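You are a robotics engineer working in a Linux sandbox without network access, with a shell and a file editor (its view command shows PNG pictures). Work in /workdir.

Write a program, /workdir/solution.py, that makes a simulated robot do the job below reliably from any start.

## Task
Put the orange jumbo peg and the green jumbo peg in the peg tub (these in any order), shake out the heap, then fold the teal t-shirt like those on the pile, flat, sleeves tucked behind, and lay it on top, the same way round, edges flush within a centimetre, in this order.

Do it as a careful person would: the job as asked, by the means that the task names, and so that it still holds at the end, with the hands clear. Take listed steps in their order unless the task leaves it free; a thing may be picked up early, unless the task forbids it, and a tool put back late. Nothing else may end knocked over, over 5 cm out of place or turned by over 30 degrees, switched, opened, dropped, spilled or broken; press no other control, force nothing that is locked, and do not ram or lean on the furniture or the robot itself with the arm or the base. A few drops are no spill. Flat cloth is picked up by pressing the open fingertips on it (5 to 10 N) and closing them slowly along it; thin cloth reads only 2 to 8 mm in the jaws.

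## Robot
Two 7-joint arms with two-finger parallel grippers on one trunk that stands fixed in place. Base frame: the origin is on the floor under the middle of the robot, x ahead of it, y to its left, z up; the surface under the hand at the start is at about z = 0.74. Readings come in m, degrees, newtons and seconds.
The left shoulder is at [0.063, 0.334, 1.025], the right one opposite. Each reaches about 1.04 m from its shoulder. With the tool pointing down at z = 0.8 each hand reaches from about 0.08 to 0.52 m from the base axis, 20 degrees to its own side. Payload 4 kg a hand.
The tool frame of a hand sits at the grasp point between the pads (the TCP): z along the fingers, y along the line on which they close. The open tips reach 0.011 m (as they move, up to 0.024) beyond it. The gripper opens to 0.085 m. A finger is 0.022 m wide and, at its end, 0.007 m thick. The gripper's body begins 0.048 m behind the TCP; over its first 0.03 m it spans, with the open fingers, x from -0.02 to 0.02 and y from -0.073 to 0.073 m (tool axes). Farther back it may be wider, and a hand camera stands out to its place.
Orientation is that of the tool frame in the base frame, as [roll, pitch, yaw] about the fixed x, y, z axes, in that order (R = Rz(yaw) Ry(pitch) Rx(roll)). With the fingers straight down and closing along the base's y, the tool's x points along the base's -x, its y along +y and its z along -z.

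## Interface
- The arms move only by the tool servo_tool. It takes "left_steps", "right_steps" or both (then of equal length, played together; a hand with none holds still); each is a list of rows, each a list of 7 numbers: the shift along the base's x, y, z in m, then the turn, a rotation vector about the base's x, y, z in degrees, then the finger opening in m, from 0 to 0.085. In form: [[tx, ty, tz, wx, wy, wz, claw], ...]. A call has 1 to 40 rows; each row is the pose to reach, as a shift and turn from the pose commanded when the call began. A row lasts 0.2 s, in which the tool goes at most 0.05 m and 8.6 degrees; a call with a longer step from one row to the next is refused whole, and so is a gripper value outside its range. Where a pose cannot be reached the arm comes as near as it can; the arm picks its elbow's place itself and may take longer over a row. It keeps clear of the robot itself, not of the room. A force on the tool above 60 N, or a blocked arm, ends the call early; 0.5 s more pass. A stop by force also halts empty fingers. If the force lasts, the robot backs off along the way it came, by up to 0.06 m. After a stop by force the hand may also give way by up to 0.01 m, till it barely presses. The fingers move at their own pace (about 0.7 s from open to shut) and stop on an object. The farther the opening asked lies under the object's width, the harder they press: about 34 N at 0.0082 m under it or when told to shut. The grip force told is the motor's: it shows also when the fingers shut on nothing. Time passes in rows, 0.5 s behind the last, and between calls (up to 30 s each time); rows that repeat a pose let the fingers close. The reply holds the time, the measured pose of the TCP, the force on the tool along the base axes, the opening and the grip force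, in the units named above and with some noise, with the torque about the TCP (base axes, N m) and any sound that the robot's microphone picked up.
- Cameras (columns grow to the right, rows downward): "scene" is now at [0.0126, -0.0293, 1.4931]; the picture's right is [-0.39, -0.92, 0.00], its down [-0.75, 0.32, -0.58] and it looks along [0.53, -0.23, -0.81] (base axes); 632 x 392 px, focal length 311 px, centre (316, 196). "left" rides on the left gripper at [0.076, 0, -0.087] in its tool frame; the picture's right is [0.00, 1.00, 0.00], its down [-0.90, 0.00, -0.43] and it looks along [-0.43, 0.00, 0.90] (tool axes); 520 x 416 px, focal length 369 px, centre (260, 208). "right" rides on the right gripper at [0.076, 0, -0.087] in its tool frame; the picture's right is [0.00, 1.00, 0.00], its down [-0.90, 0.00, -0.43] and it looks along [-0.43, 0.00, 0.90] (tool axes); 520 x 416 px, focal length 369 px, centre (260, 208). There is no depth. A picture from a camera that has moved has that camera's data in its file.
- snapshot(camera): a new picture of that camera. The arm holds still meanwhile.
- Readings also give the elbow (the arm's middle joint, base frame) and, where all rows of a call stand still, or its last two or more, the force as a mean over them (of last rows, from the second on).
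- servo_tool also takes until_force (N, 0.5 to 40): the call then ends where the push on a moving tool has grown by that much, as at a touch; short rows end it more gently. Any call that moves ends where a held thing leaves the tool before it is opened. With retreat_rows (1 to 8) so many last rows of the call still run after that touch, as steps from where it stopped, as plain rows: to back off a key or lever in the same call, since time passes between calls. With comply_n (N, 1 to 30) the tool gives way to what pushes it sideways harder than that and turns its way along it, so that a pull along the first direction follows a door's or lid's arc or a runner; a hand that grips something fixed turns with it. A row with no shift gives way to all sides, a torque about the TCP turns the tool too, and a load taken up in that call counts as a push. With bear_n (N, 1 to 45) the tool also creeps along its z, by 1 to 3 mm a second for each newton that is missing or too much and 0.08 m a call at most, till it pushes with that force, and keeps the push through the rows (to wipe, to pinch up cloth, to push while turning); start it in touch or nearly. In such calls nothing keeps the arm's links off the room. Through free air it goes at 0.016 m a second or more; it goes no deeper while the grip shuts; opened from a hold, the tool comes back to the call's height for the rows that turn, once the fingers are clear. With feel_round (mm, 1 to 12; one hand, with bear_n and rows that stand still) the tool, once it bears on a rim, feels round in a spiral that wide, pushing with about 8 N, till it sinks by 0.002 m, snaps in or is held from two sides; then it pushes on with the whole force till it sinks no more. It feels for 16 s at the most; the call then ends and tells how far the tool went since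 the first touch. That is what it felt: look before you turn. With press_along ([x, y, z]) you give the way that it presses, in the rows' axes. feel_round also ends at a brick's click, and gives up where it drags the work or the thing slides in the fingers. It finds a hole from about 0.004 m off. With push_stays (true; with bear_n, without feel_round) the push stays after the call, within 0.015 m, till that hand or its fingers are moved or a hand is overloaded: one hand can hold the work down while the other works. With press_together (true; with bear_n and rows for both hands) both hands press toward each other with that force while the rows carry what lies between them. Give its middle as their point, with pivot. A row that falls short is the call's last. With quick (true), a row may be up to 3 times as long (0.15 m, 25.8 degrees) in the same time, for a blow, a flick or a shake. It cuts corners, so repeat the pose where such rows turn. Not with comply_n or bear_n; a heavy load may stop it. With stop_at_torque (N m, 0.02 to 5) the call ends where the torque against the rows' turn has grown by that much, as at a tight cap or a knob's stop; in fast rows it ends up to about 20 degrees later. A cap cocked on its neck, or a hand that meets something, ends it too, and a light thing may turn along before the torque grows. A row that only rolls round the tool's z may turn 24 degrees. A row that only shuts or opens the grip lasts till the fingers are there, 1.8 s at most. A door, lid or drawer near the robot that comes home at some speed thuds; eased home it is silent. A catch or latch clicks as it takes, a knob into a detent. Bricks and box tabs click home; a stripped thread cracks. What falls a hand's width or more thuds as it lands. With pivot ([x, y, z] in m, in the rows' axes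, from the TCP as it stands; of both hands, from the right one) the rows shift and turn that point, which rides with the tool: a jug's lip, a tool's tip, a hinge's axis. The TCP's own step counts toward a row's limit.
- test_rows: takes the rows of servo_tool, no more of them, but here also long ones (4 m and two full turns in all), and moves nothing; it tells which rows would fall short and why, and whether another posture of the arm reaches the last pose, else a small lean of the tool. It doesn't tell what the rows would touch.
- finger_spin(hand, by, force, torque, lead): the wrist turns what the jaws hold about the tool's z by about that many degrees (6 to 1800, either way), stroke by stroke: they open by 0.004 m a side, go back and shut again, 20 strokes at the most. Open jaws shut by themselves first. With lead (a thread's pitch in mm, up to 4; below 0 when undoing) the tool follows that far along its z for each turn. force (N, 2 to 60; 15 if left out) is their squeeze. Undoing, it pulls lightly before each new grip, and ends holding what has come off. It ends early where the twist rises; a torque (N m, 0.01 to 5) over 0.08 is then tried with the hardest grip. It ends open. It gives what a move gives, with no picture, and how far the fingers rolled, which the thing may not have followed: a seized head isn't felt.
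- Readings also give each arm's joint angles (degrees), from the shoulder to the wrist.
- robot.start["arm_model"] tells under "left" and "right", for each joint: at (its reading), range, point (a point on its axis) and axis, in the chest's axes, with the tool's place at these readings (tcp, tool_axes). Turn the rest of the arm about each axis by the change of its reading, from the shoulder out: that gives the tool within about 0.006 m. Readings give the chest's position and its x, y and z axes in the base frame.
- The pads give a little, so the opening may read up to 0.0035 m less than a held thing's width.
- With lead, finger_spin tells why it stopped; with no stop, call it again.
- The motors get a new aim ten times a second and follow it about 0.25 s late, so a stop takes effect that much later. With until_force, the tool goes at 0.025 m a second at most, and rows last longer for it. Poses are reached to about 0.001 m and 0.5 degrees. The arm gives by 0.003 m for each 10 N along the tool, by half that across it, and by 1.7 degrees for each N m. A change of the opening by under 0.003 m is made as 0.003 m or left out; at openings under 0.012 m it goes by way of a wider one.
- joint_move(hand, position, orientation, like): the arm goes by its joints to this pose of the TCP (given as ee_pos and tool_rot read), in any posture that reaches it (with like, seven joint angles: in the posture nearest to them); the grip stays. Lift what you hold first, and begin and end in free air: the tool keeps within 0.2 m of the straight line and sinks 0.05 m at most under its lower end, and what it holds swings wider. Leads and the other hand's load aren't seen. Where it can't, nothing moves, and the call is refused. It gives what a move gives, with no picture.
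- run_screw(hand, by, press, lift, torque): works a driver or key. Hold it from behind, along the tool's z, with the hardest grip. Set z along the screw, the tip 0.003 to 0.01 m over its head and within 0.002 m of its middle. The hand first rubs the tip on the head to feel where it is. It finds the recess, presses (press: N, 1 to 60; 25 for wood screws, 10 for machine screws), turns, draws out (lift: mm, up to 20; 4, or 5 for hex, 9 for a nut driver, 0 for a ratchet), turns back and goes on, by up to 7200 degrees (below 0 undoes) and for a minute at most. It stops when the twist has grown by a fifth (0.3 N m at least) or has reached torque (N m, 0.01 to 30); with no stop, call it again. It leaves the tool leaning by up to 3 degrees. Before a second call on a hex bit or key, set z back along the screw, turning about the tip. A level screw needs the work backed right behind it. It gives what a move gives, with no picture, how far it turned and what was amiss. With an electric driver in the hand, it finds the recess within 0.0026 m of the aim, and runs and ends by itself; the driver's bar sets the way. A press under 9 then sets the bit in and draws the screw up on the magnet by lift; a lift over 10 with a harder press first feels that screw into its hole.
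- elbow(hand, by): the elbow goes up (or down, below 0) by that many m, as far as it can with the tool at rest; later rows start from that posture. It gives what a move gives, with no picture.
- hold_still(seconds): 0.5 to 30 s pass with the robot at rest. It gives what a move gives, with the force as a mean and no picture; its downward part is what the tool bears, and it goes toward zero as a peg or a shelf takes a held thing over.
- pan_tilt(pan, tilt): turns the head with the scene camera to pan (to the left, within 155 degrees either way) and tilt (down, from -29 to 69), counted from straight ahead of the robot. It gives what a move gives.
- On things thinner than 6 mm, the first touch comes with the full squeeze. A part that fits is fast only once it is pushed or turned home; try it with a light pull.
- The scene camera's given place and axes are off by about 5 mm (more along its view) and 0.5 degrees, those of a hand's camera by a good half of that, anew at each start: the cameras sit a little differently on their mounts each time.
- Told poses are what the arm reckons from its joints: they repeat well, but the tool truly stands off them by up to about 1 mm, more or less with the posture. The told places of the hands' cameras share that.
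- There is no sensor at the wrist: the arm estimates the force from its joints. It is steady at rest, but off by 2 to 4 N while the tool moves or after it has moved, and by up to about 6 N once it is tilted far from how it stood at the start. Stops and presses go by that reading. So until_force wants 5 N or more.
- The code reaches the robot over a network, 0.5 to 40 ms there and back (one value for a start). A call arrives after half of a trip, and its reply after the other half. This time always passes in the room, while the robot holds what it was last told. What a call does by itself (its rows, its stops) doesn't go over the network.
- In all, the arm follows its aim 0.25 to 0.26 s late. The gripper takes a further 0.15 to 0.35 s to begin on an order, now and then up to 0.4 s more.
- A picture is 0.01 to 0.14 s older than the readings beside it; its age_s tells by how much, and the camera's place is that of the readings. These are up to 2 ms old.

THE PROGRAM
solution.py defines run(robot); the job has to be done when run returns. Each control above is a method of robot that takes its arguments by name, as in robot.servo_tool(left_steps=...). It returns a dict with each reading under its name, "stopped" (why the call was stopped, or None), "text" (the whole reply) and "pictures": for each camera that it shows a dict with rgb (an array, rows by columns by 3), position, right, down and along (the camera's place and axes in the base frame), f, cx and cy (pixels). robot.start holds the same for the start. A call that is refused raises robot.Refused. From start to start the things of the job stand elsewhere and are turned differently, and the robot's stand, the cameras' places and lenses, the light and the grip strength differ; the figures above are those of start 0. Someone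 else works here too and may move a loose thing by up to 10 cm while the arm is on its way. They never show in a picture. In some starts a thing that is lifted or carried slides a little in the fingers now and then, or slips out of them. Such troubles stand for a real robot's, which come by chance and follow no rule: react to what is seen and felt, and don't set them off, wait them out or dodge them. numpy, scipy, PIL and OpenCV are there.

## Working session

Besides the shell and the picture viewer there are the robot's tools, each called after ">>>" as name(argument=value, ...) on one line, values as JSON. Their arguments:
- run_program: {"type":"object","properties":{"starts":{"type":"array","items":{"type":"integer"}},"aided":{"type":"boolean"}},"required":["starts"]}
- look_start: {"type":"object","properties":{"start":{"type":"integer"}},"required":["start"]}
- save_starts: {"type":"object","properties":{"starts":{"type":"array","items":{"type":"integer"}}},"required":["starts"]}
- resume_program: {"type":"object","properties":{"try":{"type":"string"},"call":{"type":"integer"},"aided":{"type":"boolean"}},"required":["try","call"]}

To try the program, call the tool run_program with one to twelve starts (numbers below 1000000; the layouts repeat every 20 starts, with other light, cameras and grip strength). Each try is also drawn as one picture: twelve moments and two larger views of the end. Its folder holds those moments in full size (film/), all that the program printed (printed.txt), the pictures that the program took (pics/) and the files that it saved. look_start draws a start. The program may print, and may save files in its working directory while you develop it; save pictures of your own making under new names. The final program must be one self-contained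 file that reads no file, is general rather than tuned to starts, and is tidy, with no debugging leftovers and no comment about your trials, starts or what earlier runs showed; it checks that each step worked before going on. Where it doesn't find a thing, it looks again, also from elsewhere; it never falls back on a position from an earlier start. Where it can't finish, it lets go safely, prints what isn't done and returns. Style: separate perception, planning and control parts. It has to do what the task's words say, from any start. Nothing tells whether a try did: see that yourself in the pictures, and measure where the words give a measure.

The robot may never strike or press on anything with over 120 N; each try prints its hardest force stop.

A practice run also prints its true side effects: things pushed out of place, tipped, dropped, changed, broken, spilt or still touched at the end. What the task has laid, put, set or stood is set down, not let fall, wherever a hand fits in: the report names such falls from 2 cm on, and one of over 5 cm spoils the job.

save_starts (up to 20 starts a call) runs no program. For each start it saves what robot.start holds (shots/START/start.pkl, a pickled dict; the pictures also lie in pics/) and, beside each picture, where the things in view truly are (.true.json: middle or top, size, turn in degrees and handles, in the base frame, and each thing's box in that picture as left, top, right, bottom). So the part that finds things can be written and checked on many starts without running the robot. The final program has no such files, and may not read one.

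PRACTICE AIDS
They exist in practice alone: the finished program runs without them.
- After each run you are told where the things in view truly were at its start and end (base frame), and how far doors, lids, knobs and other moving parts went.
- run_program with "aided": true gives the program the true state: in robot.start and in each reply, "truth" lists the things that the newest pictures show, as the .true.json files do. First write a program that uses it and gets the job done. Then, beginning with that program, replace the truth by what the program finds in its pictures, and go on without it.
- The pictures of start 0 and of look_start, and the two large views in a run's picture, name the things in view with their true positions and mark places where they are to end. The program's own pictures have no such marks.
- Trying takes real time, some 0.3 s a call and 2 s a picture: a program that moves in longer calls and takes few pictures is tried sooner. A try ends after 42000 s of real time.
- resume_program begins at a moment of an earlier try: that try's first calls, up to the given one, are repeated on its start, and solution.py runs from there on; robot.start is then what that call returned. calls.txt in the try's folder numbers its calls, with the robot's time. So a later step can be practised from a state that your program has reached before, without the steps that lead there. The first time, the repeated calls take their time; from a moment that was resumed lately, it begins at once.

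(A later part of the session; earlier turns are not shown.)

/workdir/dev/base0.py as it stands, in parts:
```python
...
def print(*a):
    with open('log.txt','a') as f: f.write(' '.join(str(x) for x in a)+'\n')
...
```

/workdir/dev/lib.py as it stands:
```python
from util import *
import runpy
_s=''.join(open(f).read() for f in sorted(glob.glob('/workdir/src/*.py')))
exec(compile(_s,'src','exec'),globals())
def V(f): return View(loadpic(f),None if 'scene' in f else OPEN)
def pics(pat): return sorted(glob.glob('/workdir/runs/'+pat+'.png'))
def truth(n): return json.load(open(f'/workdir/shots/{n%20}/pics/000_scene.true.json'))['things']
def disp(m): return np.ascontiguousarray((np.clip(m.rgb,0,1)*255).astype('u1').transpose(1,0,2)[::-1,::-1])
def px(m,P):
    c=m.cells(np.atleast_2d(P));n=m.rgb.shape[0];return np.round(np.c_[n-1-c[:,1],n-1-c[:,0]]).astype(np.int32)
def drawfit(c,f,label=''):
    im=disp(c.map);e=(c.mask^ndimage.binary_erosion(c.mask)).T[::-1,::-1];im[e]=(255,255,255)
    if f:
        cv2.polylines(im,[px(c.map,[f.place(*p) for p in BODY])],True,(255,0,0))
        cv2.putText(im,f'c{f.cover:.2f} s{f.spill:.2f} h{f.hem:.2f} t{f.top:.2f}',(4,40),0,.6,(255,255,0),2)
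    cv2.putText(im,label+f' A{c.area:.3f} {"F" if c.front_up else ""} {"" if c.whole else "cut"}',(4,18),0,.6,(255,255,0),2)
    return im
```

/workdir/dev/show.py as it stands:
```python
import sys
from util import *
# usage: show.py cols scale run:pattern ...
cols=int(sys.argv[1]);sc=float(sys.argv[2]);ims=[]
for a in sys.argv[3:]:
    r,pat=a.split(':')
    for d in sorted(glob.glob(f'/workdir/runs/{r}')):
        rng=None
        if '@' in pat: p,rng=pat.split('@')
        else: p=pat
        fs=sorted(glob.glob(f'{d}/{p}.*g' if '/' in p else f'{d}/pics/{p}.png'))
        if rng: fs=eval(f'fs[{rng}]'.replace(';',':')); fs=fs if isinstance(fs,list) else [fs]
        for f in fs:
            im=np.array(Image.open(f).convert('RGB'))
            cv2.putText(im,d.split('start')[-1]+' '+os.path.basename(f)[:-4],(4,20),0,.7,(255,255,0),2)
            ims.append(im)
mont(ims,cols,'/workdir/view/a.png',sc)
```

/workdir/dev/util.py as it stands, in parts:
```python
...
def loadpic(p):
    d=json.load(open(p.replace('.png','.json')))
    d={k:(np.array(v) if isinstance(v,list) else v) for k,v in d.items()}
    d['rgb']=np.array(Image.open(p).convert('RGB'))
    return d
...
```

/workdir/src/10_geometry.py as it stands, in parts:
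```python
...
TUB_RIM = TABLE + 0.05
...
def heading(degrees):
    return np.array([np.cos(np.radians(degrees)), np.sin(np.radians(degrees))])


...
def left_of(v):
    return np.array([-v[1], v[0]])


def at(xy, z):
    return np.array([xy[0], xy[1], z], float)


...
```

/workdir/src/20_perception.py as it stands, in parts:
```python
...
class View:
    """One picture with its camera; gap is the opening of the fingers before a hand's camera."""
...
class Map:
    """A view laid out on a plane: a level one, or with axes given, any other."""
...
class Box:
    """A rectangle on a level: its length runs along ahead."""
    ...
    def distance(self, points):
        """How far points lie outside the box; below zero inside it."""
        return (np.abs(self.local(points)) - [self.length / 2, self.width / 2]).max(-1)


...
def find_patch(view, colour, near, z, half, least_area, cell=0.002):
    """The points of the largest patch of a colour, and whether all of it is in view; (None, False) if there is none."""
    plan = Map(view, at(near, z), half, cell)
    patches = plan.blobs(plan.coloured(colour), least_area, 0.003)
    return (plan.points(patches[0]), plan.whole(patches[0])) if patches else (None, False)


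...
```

>>> run_program(starts=[20,22,24,26,28,31,33,34])

```text
start 20: the program ran to its end; ended at 110 s after 58 calls; force stops 0; side effects: none; picture: runs/015_start20/film.png
truly, at the start (base frame, m): jumbo peg middle [0.471, -0.426, 0.756], turned -91.0 degrees; peg tub top [0.573, -0.437, 0.752], turned -96.0 degrees; jumbo peg middle [0.4, -0.403, 0.756], turned 130.0 degrees; teal t-shirt middle [0.523, -0.099, 0.775], its own corners (two of the hem, then the upper outer ends) [[0.567, -0.107, 0.741], [0.517, -0.126, 0.742], [0.408, -0.109, 0.741], [0.563, -0.042, 0.741]], the middle of its top edge [0.494, -0.099, 0.796], 18% lying open; peg tub middle [0.573, -0.437, 0.77], turned -96.0 degrees; small wooden board middle [0.513, -0.43, 0.744], turned -96.0 degrees; folded pink t-shirt middle [0.398, 0.175, 0.771], turned -88.0 degrees; folded yellow t-shirt middle [0.408, 0.179, 0.75], turned -89.0 degrees
truly, at the end (base frame, m): jumbo peg middle [0.594, -0.429, 0.76], turned -95.0 degrees; peg tub top [0.573, -0.437, 0.752], turned -96.0 degrees; jumbo peg middle [0.552, -0.431, 0.76], turned -96.0 degrees; teal t-shirt middle [0.523, -0.099, 0.775], its own corners (two of the hem, then the upper outer ends) [[0.567, -0.107, 0.741], [0.517, -0.126, 0.742], [0.408, -0.109, 0.741], [0.563, -0.042, 0.741]], the middle of its top edge [0.494, -0.099, 0.796], 18% lying open; small wooden board middle [0.513, -0.43, 0.744], turned -96.0 degrees; peg tub middle [0.573, -0.437, 0.77], turned -96.0 degrees; folded pink t-shirt middle [0.398, 0.175, 0.771], turned -88.0 degrees

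start 22: the program ran to its end; ended at 517 s after 301 calls; force stops 0; side effects: none; picture: runs/015_start22/film.png
truly, at the start (base frame, m): jumbo peg middle [0.582, -0.474, 0.756], turned -100.0 degrees; peg tub top [0.68, -0.5, 0.752], turned -105.0 degrees; jumbo peg middle [0.526, -0.458, 0.756], turned -111.0 degrees; teal t-shirt middle [0.623, -0.15, 0.775], its own corners (two of the hem, then the upper outer ends) [[0.667, -0.157, 0.741], [0.617, -0.177, 0.742], [0.507, -0.159, 0.741], [0.663, -0.092, 0.741]], the middle of its top edge [0.594, -0.149, 0.796], 18% lying open; folded pink t-shirt middle [0.491, 0.112, 0.771], turned -88.0 degrees; folded yellow t-shirt middle [0.5, 0.115, 0.75], turned -89.0 degrees; small wooden board middle [0.622, -0.485, 0.744], turned -105.0 degrees; peg tub middle [0.68, -0.5, 0.77], turned -105.0 degrees
truly, at the end (base frame, m): jumbo peg middle [0.523, -0.505, 0.756], turned -2.0 degrees; peg tub top [0.683, -0.502, 0.752], turned -105.0 degrees; jumbo peg middle [0.666, -0.501, 0.76], turned -106.0 degrees; teal t-shirt middle [0.623, -0.15, 0.775], its own corners (two of the hem, then the upper outer ends) [[0.667, -0.157, 0.741], [0.617, -0.177, 0.742], [0.507, -0.159, 0.741], [0.663, -0.092, 0.741]], the middle of its top edge [0.594, -0.149, 0.796], 18% lying open; small wooden board middle [0.622, -0.485, 0.744], turned -105.0 degrees
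orange peg: it doesn't go into the tub
orange peg: it doesn't go into the tub
orange peg: it doesn't go into the tub
orange peg: it doesn't go into the tub
orange peg: it doesn't go into the tub
orange peg: it doesn't go into the tub
orange peg: it doesn't go into the tub
EXC , in run
    try: fn(Spy(robot))
         ~~^^^^^^^^^^^^
  File "solution.py", line 1166, in run
    job.put_pegs_away()
    ~~~~~~~~~~~~~~~~~^^
  File "solution.py", line 1025, in put_pegs_away
    raise Trouble("the pegs aren't both in the tub")
<run_path>.Trouble: the pegs aren't both in the tub

start 24: the program ran to its end; ended at 100 s after 52 calls; force stops 0; side effects: none; picture: runs/015_start24/film.png
truly, at the start (base frame, m): jumbo peg middle [0.54, -0.23, 0.756], turned -79.0 degrees; peg tub top [0.641, -0.22, 0.752], turned -84.0 degrees; jumbo peg middle [0.482, -0.236, 0.756], turned -90.0 degrees; teal t-shirt middle [0.551, 0.053, 0.772], its own corners (two of the hem, then the upper outer ends) [[0.555, -0.026, 0.741], [0.546, 0.046, 0.741], [0.649, 0.103, 0.741], [0.474, -0.002, 0.741]], the middle of its top edge [0.573, 0.137, 0.745], 20% lying open; small wooden board middle [0.581, -0.226, 0.744], turned -84.0 degrees; peg tub middle [0.641, -0.22, 0.77], turned -84.0 degrees; folded pink t-shirt middle [0.447, 0.332, 0.771], turned -89.0 degrees; folded yellow t-shirt middle [0.455, 0.334, 0.75], turned -91.0 degrees
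truly, at the end (base frame, m): jumbo peg middle [0.615, -0.219, 0.76], turned -83.0 degrees; peg tub top [0.642, -0.22, 0.752], turned -84.0 degrees; jumbo peg middle [0.658, -0.213, 0.76], turned -85.0 degrees; teal t-shirt middle [0.551, 0.053, 0.772], its own corners (two of the hem, then the upper outer ends) [[0.555, -0.026, 0.741], [0.546, 0.046, 0.741], [0.649, 0.103, 0.741], [0.474, -0.002, 0.741]], the middle of its top edge [0.573, 0.137, 0.745], 20% lying open; folded pink t-shirt middle [0.447, 0.332, 0.771], turned -89.0 degrees; folded yellow t-shirt middle [0.455, 0.334, 0.75], turned -91.0 degrees

start 26: the program ran to its end; ended at 592 s after 337 calls; force stops 0; side effects: none; picture: runs/015_start26/film.png
truly, at the start (base frame, m): jumbo peg middle [0.463, -0.515, 0.756], turned -88.0 degrees; peg tub top [0.565, -0.521, 0.752], turned -93.0 degrees; jumbo peg middle [0.405, -0.512, 0.756], turned -99.0 degrees; teal t-shirt middle [0.497, -0.15, 0.775], its own corners (two of the hem, then the upper outer ends) [[0.453, -0.143, 0.741], [0.503, -0.123, 0.742], [0.613, -0.141, 0.741], [0.457, -0.208, 0.741]], the middle of its top edge [0.527, -0.151, 0.796], 18% lying open; small wooden board middle [0.505, -0.518, 0.744], turned -93.0 degrees; peg tub middle [0.565, -0.521, 0.77], turned -93.0 degrees; folded pink t-shirt middle [0.397, 0.131, 0.771], turned -89.0 degrees; folded yellow t-shirt middle [0.405, 0.133, 0.75], turned -91.0 degrees
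truly, at the end (base frame, m): jumbo peg middle [0.415, -0.526, 0.756], turned -1.0 degrees; peg tub top [0.568, -0.525, 0.752], turned -93.0 degrees; jumbo peg middle [0.548, -0.536, 0.76], turned 87.0 degrees; teal t-shirt middle [0.497, -0.15, 0.775], its own corners (two of the hem, then the upper outer ends) [[0.453, -0.143, 0.741], [0.503, -0.123, 0.742], [0.613, -0.141, 0.741], [0.457, -0.208, 0.741]], the middle of its top edge [0.527, -0.151, 0.796], 18% lying open; small wooden board middle [0.505, -0.518, 0.744], turned -93.0 degrees; peg tub middle [0.568, -0.525, 0.77], turned -93.0 degrees; leaflet middle [0.744, 0.682, 1.193], turned -90.0 degrees
green peg: it doesn't go into the tub
green peg: it doesn't go into the tub
green peg: it doesn't go into the tub
green peg: it doesn't go into the tub
green peg: it doesn't go into the tub
green peg: it doesn't go into the tub
green peg: it doesn't go into the tub
orange peg: it doesn't go into the tub
orange peg: it doesn't go into the tub
EXC , in run
    try: fn(Spy(robot))
         ~~^^^^^^^^^^^^
  File "solution.py", line 1166, in run
    job.put_pegs_away()
    ~~~~~~~~~~~~~~~~~^^
  File "solution.py", line 1025, in put_pegs_away
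    raise Trouble("the pegs aren't both in the tub")
<run_path>.Trouble: the pegs aren't both in the tub

start 28: the program ran to its end; ended at 91 s after 52 calls; force stops 0; side effects: none; picture: runs/015_start28/film.png
truly, at the start (base frame, m): jumbo peg middle [0.47, -0.33, 0.756], turned -65.0 degrees; peg tub top [0.565, -0.294, 0.752], turned -70.0 degrees; jumbo peg middle [0.415, -0.35, 0.756], turned -76.0 degrees; teal t-shirt middle [0.523, 0.001, 0.775], its own corners (two of the hem, then the upper outer ends) [[0.567, -0.007, 0.741], [0.517, -0.026, 0.742], [0.407, -0.009, 0.741], [0.563, 0.058, 0.741]], the middle of its top edge [0.494, 0.001, 0.796], 18% lying open; small wooden board middle [0.509, -0.315, 0.744], turned -70.0 degrees; peg tub middle [0.565, -0.294, 0.77], turned -70.0 degrees; folded pink t-shirt middle [0.397, 0.282, 0.771], turned -89.0 degrees; folded yellow t-shirt middle [0.405, 0.284, 0.75], turned -91.0 degrees
truly, at the end (base frame, m): jumbo peg middle [0.538, -0.291, 0.76], turned -69.0 degrees; peg tub top [0.565, -0.294, 0.752], turned -70.0 degrees; jumbo peg middle [0.58, -0.281, 0.76], turned -68.0 degrees; teal t-shirt middle [0.523, 0.001, 0.775], its own corners (two of the hem, then the upper outer ends) [[0.567, -0.007, 0.741], [0.517, -0.026, 0.742], [0.407, -0.009, 0.741], [0.563, 0.058, 0.741]], the middle of its top edge [0.494, 0.001, 0.796], 18% lying open; folded pink t-shirt middle [0.397, 0.282, 0.771], turned -89.0 degrees; folded yellow t-shirt middle [0.405, 0.284, 0.75], turned -91.0 degrees; small wooden board middle [0.509, -0.315, 0.744], turned -70.0 degrees; peg tub middle [0.565, -0.294, 0.77], turned -70.0 degrees

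start 31: the program ran to its end; ended at 464 s after 266 calls; force stops 0; side effects: none; picture: runs/015_start31/film.png
truly, at the start (base frame, m): jumbo peg middle [0.596, -0.279, 0.756], turned -78.0 degrees; peg tub top [0.697, -0.267, 0.752], turned -83.0 degrees; jumbo peg middle [0.523, -0.269, 0.756], turned -54.0 degrees; teal t-shirt middle [0.597, 0.05, 0.775], its own corners (two of the hem, then the upper outer ends) [[0.553, 0.057, 0.741], [0.603, 0.077, 0.742], [0.713, 0.06, 0.741], [0.557, -0.008, 0.741]], the middle of its top edge [0.627, 0.05, 0.796], 18% lying open; small wooden board middle [0.637, -0.274, 0.744], turned -83.0 degrees; peg tub middle [0.697, -0.267, 0.77], turned -83.0 degrees; folded pink t-shirt middle [0.512, 0.329, 0.771], turned -84.0 degrees; folded yellow t-shirt middle [0.521, 0.336, 0.75], turned -85.0 degrees
truly, at the end (base frame, m): jumbo peg middle [0.681, -0.281, 0.76], turned 97.0 degrees; peg tub top [0.698, -0.266, 0.752], turned -83.0 degrees; jumbo peg middle [0.723, -0.275, 0.76], turned 97.0 degrees; teal t-shirt middle [0.597, 0.05, 0.775], its own corners (two of the hem, then the upper outer ends) [[0.553, 0.057, 0.741], [0.603, 0.077, 0.742], [0.713, 0.06, 0.741], [0.557, -0.008, 0.741]], the middle of its top edge [0.627, 0.05, 0.796], 18% lying open; folded pink t-shirt middle [0.512, 0.329, 0.771], turned -84.0 degrees; folded yellow t-shirt middle [0.521, 0.336, 0.75], turned -85.0 degrees
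green peg: it doesn't go into the tub
green peg: it doesn't go into the tub
green peg: it doesn't go into the tub
green peg: it doesn't go into the tub
orange peg: a finger met something
orange peg: it doesn't go into the tub
orange peg: it doesn't go into the tub

start 33: the program ran to its end; ended at 98 s after 52 calls; force stops 0; side effects: none; picture: runs/015_start33/film.png
truly, at the start (base frame, m): jumbo peg middle [0.617, -0.307, 0.756], turned -93.0 degrees; peg tub top [0.718, -0.321, 0.752], turned -98.0 degrees; jumbo peg middle [0.56, -0.298, 0.756], turned -104.0 degrees; teal t-shirt middle [0.673, 0.051, 0.775], its own corners (two of the hem, then the upper outer ends) [[0.717, 0.043, 0.741], [0.667, 0.024, 0.742], [0.557, 0.041, 0.741], [0.713, 0.108, 0.741]], the middle of its top edge [0.644, 0.051, 0.796], 18% lying open; folded pink t-shirt middle [0.578, 0.317, 0.771], turned -88.0 degrees; small wooden board middle [0.658, -0.313, 0.744], turned -98.0 degrees; folded yellow t-shirt middle [0.587, 0.32, 0.75], turned -90.0 degrees; peg tub middle [0.718, -0.321, 0.77], turned -98.0 degrees
truly, at the end (base frame, m): jumbo peg middle [0.739, -0.326, 0.76], turned -98.0 degrees; peg tub top [0.719, -0.322, 0.752], turned -98.0 degrees; jumbo peg middle [0.7, -0.32, 0.76], turned -99.0 degrees; teal t-shirt middle [0.673, 0.051, 0.775], its own corners (two of the hem, then the upper outer ends) [[0.717, 0.043, 0.741], [0.667, 0.024, 0.742], [0.557, 0.041, 0.741], [0.713, 0.108, 0.741]], the middle of its top edge [0.644, 0.051, 0.796], 18% lying open; folded pink t-shirt middle [0.578, 0.317, 0.771], turned -88.0 degrees; folded yellow t-shirt middle [0.587, 0.32, 0.75], turned -90.0 degrees

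start 34: the program ran to its end; ended at 182 s after 96 calls; force stops 0; side effects: none; picture: runs/015_start34/film.png
truly, at the start (base frame, m): jumbo peg middle [0.618, -0.53, 0.756], turned -77.0 degrees; peg tub top [0.718, -0.515, 0.752], turned -82.0 degrees; jumbo peg middle [0.56, -0.539, 0.756], turned -88.0 degrees; teal t-shirt middle [0.673, -0.15, 0.775], its own corners (two of the hem, then the upper outer ends) [[0.717, -0.157, 0.741], [0.667, -0.177, 0.742], [0.557, -0.159, 0.741], [0.713, -0.092, 0.741]], the middle of its top edge [0.644, -0.149, 0.796], 18% lying open; folded pink t-shirt middle [0.547, 0.131, 0.771], turned -89.0 degrees; folded yellow t-shirt middle [0.555, 0.133, 0.75], turned -91.0 degrees
truly, at the end (base frame, m): jumbo peg middle [0.693, -0.506, 0.76], turned -81.0 degrees; peg tub top [0.719, -0.514, 0.752], turned -81.0 degrees; jumbo peg middle [0.736, -0.502, 0.76], turned -81.0 degrees; teal t-shirt middle [0.673, -0.15, 0.775], its own corners (two of the hem, then the upper outer ends) [[0.717, -0.157, 0.741], [0.667, -0.177, 0.742], [0.557, -0.159, 0.741], [0.713, -0.092, 0.741]], the middle of its top edge [0.644, -0.149, 0.796], 18% lying open
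green peg: it doesn't go into the tub
orange peg: a finger met something
```

```bash
cd /workdir && grep -v '^pile' runs/015_start22/log.txt | sed -n '18,120p' | cut -c1-150 | paste - - | cut -c1-260 | head -42; ls runs/015_start22/pics | grep png | head -20 | tr '\n' ' '
```

```text
#11 joint 0  t=27.7 real=20 	      l [0.36 0.46 1.1 ] F [3.5, 1.4, 1.0] gap 0.0851 0.1 q [-25  -9   1 106  -3  68  12]
#12 snap scene	#13 servo 1  t=28.5 real=21 
      r [ 0.36 -0.46  1.1 ] F [-0.9, -0.1, -1.0] gap 0.0851 0.1 q [-25  -9   1 106  -3  68  12]	#14 joint 0  t=30.4 real=22 
      r [ 0.55  -0.501  1.048] F [-1.6, -0.8, -1.1] gap 0.0851 0.1 q [-25  14   1  96 -15  48  34]	#15 snap right
#16 servo 1  t=31.2 real=23 	      r [ 0.55  -0.501  1.048] F [-1.6, -0.8, -1.2] gap 0.0851 0.1 q [-25  14   1  96 -15  48  34]
#17 joint 0  t=31.9 real=24 	      r [ 0.554 -0.503  1.048] F [-0.8, 0.5, -0.8] gap 0.0851 0.0 q [-25  14   1  95 -15  49  34]
#18 snap right	#19 servo 1  t=34.5 real=28 
      r [ 0.554 -0.503  1.049] F [-0.9, 0.6, -0.7] gap 0.0851 0.0 q [-25  14   1  95 -15  49  34]	#20 joint 0  t=37.7 real=30 
      r [ 0.525 -0.468  0.895] F [-0.8, 0.2, -0.7] gap 0.0851 0.0 q [-18  32  -2  92   1  56  84]	#21 snap right
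#22 servo 2  t=39.2 real=32 	      r [ 0.528 -0.463  0.823] F [-0.5, 0.5, 0.9] gap 0.0375 0.1 q [-17  39  -2  96   1  46  83]
#23 servo 21 {'until_force': 6} t=43.8 real=36 STOP stopped in row 20 (right hand): the force on the tool changed by as much as was asked; the command	      r [ 0.528 -0.463  0.771] F [-0.6, -0.7, 1.2] gap 0.0375 0.1 q [-16  44  -1  98   1  38  83]
#24 servo 1  t=44.5 real=36 	      r [ 0.528 -0.463  0.774] F [-0.8, -1.0, 0.2] gap 0.0375 0.0 q [-17  44  -1  98   1  39  83]
#25 servo 1  t=45.8 real=38 	      r [ 0.528 -0.463  0.774] F [-0.7, -1.0, 0.2] gap 0.0204 37.3 q [-17  44  -1  98   1  39  83]
#26 servo 2  t=46.7 real=39 	      r [ 0.527 -0.463  0.839] F [0.0, -0.2, -2.1] gap 0.0204 37.5 q [-17  37  -1  95   1  48  83]
#27 servo 5  t=48.5 real=41 	      r [ 0.663 -0.504  0.838] F [-1.7, 0.2, 0.2] gap 0.0204 37.8 q [-18  54  -3  60   3  66  90]
#28 snap right	#29 servo 22 {'until_force': 5} t=53.5 real=47 STOP stopped in row 22 (right hand): the force on the tool changed by as much as was asked; the command
      r [ 0.662 -0.503  0.778] F [-2.1, -0.1, 1.8] gap 0.0204 37.6 q [-18  58  -3  62   3  60  89]	#30 servo 1  t=54.6 real=48 
      r [ 0.662 -0.503  0.778] F [-2.0, 0.0, 1.5] gap 0.03 0.1 q [-18  58  -3  62   3  60  89]	#31 servo 2  t=55.7 real=48 
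      r [ 0.662 -0.504  0.869] F [0.0, 0.7, -0.3] gap 0.03 0.0 q [-18  52  -4  58   3  70  90]	#32 servo 1  t=57.2 real=49 
      r [ 0.662 -0.504  0.869] F [-0.1, 0.6, -0.5] gap 0.0851 0.1 q [-18  52  -4  58   3  70  89]	#33 joint 0  t=60.7 real=51 
      r [ 0.553 -0.504  1.049] F [-2.7, 0.0, 0.9] gap 0.0851 0.1 q [-25  14   1  95 -15  48  34]	#34 snap right
#35 servo 1  t=63.2 real=55 	      r [ 0.554 -0.504  1.049] F [-2.7, 0.0, 0.9] gap 0.0851 0.0 q [-25  14   1  95 -15  48  34]
#36 joint 0  t=70.0 real=59 	      r [ 0.667 -0.51   0.895] F [-1.9, 1.6, -0.6] gap 0.0851 0.1 q [-16  51   1  54  -1  74 -87]
#37 snap right	#38 servo 2  t=72.0 real=61 
      r [ 0.659 -0.506  0.823] F [-2.6, 1.8, -0.7] gap 0.0364 0.0 q [-17  54   0  61   0  65 -87]	#39 servo 21 {'until_force': 6} t=76.3 real=64 STOP stopped in row 19 (right hand): the force on the tool changed by as much as was asked; the command
      r [ 0.66  -0.506  0.775] F [-0.8, 0.9, 1.3] gap 0.0364 0.0 q [-16  58   0  63  -1  59 -87]	#40 servo 1  t=77.1 real=65 
      r [ 0.658 -0.506  0.778] F [-0.6, -0.2, 0.2] gap 0.0364 0.1 q [-16  58   0  63  -1  59 -87]	#41 servo 1  t=78.4 real=66 
      r [ 0.659 -0.506  0.779] F [-1.2, 0.2, 0.0] gap 0.0196 39.7 q [-16  58   0  63  -1  60 -87]	#42 servo 2  t=79.3 real=67 
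      r [ 0.658 -0.506  0.839] F [-0.2, -0.1, -1.0] gap 0.0196 39.8 q [-16  53   1  60  -1  66 -87]	#43 servo 1  t=80.3 real=69 
      r [ 0.665 -0.49   0.838] F [-0.6, 0.4, -0.7] gap 0.0196 40.4 q [-14  53   1  60  -1  66 -89]	#44 snap right
#45 servo 22 {'until_force': 5} t=85.4 real=74 STOP stopped in row 22 (right hand): the force on the tool changed by as much as was asked; the command	      r [ 0.666 -0.49   0.779] F [-1.1, 0.3, 1.5] gap 0.0196 40.2 q [-14  58   2  63  -2  59 -89]
#46 servo 1  t=86.5 real=75 	      r [ 0.666 -0.49   0.778] F [-1.1, 0.5, 0.7] gap 0.0305 0.0 q [-14  58   2  63  -2  59 -89]
#47 servo 2  t=87.5 real=76 	      r [ 0.665 -0.49   0.869] F [-0.7, 0.4, -1.1] gap 0.0305 0.0 q [-14  52   2  59  -2  70 -89]
#48 servo 1  t=89.0 real=77 	      r [ 0.665 -0.49   0.869] F [0.6, -0.6, -0.2] gap 0.0851 0.1 q [-14  52   3  58  -2  70 -89]
#49 joint 0  t=95.9 real=81 	      r [ 0.554 -0.503  1.049] F [-1.8, 0.5, 0.1] gap 0.0851 0.1 q [-27  14  -2  95 -14  48  33]
#50 snap right	#51 servo 1  t=98.6 real=85 
      r [ 0.554 -0.503  1.049] F [-1.8, 0.5, 0.1] gap 0.0851 0.0 q [-27  14  -2  95 -14  48  33]	#52 joint 0  t=105.2 real=89 
      r [ 0.584 -0.483  0.895] F [-1.5, 0.6, -0.3] gap 0.0851 0.1 q [-15  39   2  78  -2  62 -82]	#53 snap right
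#54 servo 2  t=106.7 real=91 	      r [ 0.578 -0.481  0.824] F [-1.5, 1.6, -2.2] gap 0.0375 0.0 q [-16  44   1  84  -1  52 -83]
#55 servo 21 {'until_force': 6} t=110.9 real=94 STOP stopped in row 18 (right hand): the force on the tool changed by as much as was asked; the comman	      r [ 0.577 -0.481  0.773] F [0.1, -0.5, -0.9] gap 0.0375 0.0 q [-15  49   2  86  -2  46 -82]
#56 servo 1  t=111.6 real=95 	      r [ 0.577 -0.482  0.778] F [0.4, -1.4, -1.6] gap 0.0375 0.1 q [-15  48   2  86  -2  46 -82]
#57 servo 1  t=112.9 real=96 	      r [ 0.577 -0.482  0.778] F [0.2, -1.0, -1.0] gap 0.0196 39.8 q [-15  48   2  86  -2  46 -82]
000_left.png 000_right.png 000_scene.png 008_scene.png 011_left.png 015_scene.png 018_right.png 021_right.png 025_right.png 033_right.png 041_right.png 045_right.png 053_right.png 061_right.png 065_right.png 073_right.png 079_right.png 081_right.png 086_right.png 088_right.png 
```

```bash
cd /workdir && python3 dev/show.py 4 0.8 '015_start22:*right@3;9' '015_start26:*right@3;5'
```

```text
(no output)
```

View /workdir/view/a.png

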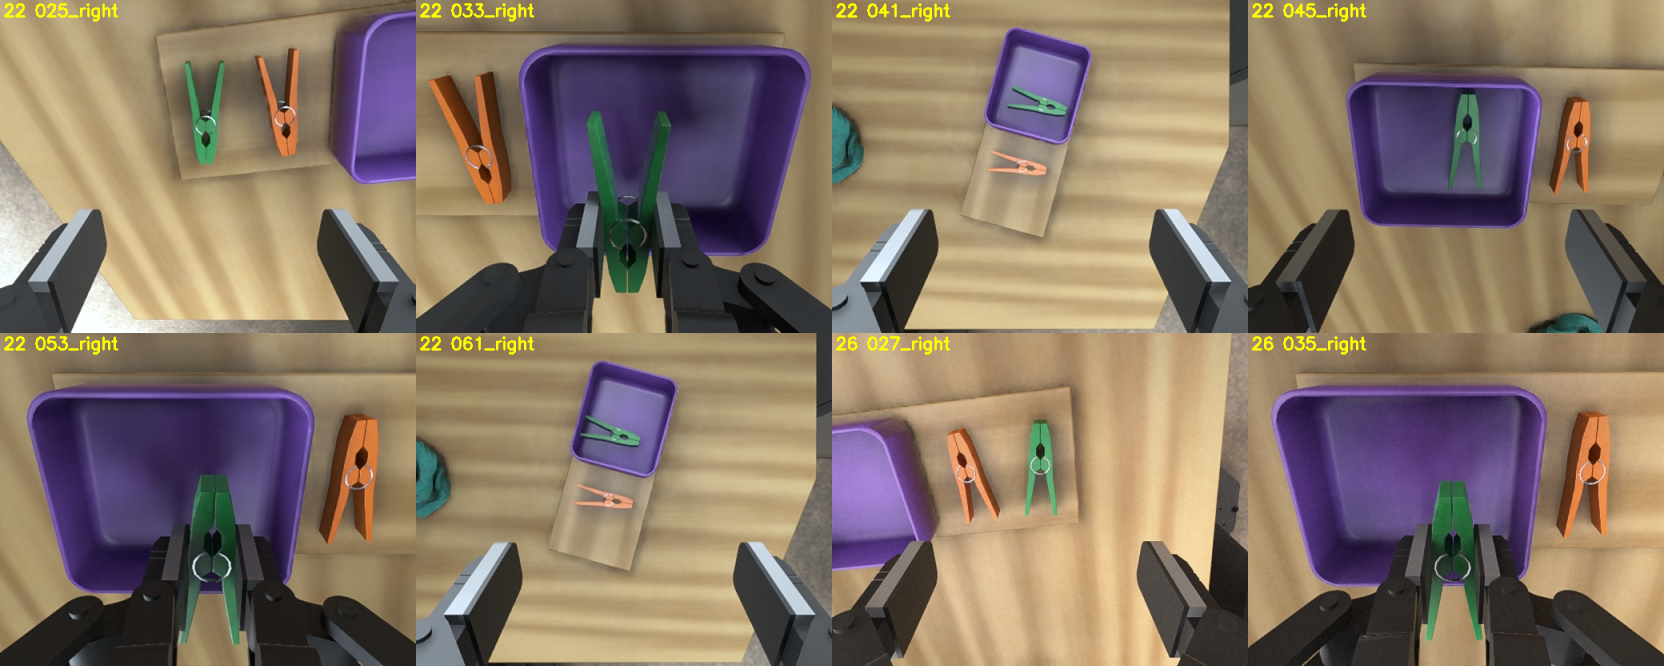

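```bash
cd /workdir && grep -A1 "until_force': 5" runs/015_start2[26]/log.txt runs/015_start3[14]/log.txt | grep ' r \[' | cut -c6-90 | awk 'NR%3==1' | head -14; grep -c "until_force': 5" runs/015_*/log.txt; cat > dev/t.py <<'EOF'
from lib import *
for f in pics('015_start22/pics/*right')[4:16]+pics('015_start26/pics/*right')[3:8]+pics('015_start34/pics/*right')[3:8]:
    p=loadpic(f);v=View(p,0.02)
    tub={'22':(0.68,-0.5,-105),'26':(0.565,-0.521,-93),'34':(0.718,-0.515,-82)}[f.split('start')[1][:2]]
    a=heading(tub[2]+90);box=Box(np.array([[i*.063,j*.055] for i in(-1,1) for j in(-1,1)]*3)@np.array([a,left_of(a)])+tub[:2],a)
    pts,_=find_patch(v,'purple',box.centre,TUB_RIM,.2,.001)
    plan=Map(v,at(box.centre,0.77),0.09,0.002);m=(plan.hue>80)&(plan.hue<200)&(plan.saturation>.2)
    print(f[-24:-10],p['position'][2].round(2),None if pts is None else np.mean(box.distance(pts)>0.01).round(3),m.sum()*4,np.percentile(plan.hue[m],[10,50,90]) if m.any() else '')
EOF
cd dev; python3 t.py
```

```text
015_start22/log.txt-      r [ 0.662 -0.503  0.778] F [-2.1, -0.1, 1.8] gap 0.0204 37.
015_start22/log.txt-      r [ 0.704 -0.515  0.822] F [-0.4, 0.4, -0.2] gap 0.0196 39.
015_start22/log.txt-      r [ 0.706 -0.516  0.82 ] F [-0.9, 0.9, -0.5] gap 0.0193 34.
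015_start22/log.txt-      r [ 0.705 -0.516  0.82 ] F [0.6, 1.2, 1.9] gap 0.0196 37.2 
015_start22/log.txt-      r [ 0.706 -0.516  0.82 ] F [-1.0, 1.3, 0.1] gap 0.0196 35.5
015_start22/log.txt-      r [ 0.706 -0.516  0.82 ] F [-1.7, 1.1, 0.5] gap 0.0196 36.9
015_start22/log.txt-      r [ 0.706 -0.517  0.819] F [-0.2, 0.3, -0.6] gap 0.0196 36.
015_start22/log.txt-      r [ 0.705 -0.516  0.827] F [0.0, -0.6, 1.3] gap 0.0196 40.2
015_start26/log.txt-      r [ 0.545 -0.513  0.82 ] F [1.3, 0.2, -0.8] gap 0.0195 35.2
015_start26/log.txt-      r [ 0.545 -0.513  0.82 ] F [0.1, -0.3, 1.8] gap 0.0195 35.1
015_start26/log.txt-      r [ 0.545 -0.527  0.82 ] F [0.7, -0.6, 0.8] gap 0.0195 34.8
015_start26/log.txt-      r [ 0.546 -0.526  0.819] F [1.0, -0.6, -0.2] gap 0.0195 38.
015_start26/log.txt-      r [ 0.546 -0.513  0.819] F [0.5, -1.7, 0.6] gap 0.0195 33.9
015_start26/log.txt-      r [ 0.545 -0.528  0.82 ] F [1.6, -0.5, 0.6] gap 0.0195 35.1
runs/015_start20/log.txt:3
runs/015_start22/log.txt:24
runs/015_start24/log.txt:2
runs/015_start26/log.txt:28
runs/015_start28/log.txt:2
runs/015_start31/log.txt:20
runs/015_start33/log.txt:2
runs/015_start34/log.txt:5
art22/pics/033 0.93 0.0 3172 [129.662 141.875 167.355]
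art22/pics/041 1.16 0.0 1180 [145.988 154.138 187.898]
art22/pics/045 0.98 0.0 1152 [145.093 151.326 183.573]
art22/pics/053 0.93 0.0 2180 [140.612 146.072 162.734]
art22/pics/061 1.16 0.0 1184 [145.09  154.438 187.3  ]
art22/pics/065 0.98 0.0 1220 [141.891 148.175 181.124]
art22/pics/073 0.93 0.0 1172 [142.18  147.939 185.051]
art22/pics/079 1.16 0.0 1172 [145.01  153.669 185.819]
art22/pics/081 0.93 0.0 1200 [141.083 147.685 184.164]
art22/pics/086 1.16 0.0 1164 [145.134 154.373 188.051]
art22/pics/088 0.93 0.0 1192 [140.948 147.92  182.182]
art22/pics/093 1.16 0.0 1160 [144.801 153.885 186.963]
art26/pics/027 0.98 0.003 0 
art26/pics/035 0.93 0.0 1920 [127.776 136.453 148.913]
art26/pics/041 1.16 0.0 636 [ 99.838 133.729 138.292]
art26/pics/043 0.93 0.0 2224 [117.871 135.558 150.575]
art26/pics/048 1.16 0.0 608 [105.993 135.774 138.905]
art34/pics/026 0.98 0.001 0 
art34/pics/034 0.93 0.0 2296 [120.336 138.833 150.246]
art34/pics/040 1.16 0.0 0 
art34/pics/042 0.93 0.0 2244 [122.836 138.224 148.093]
art34/pics/048 1.16 0.0 0 
```

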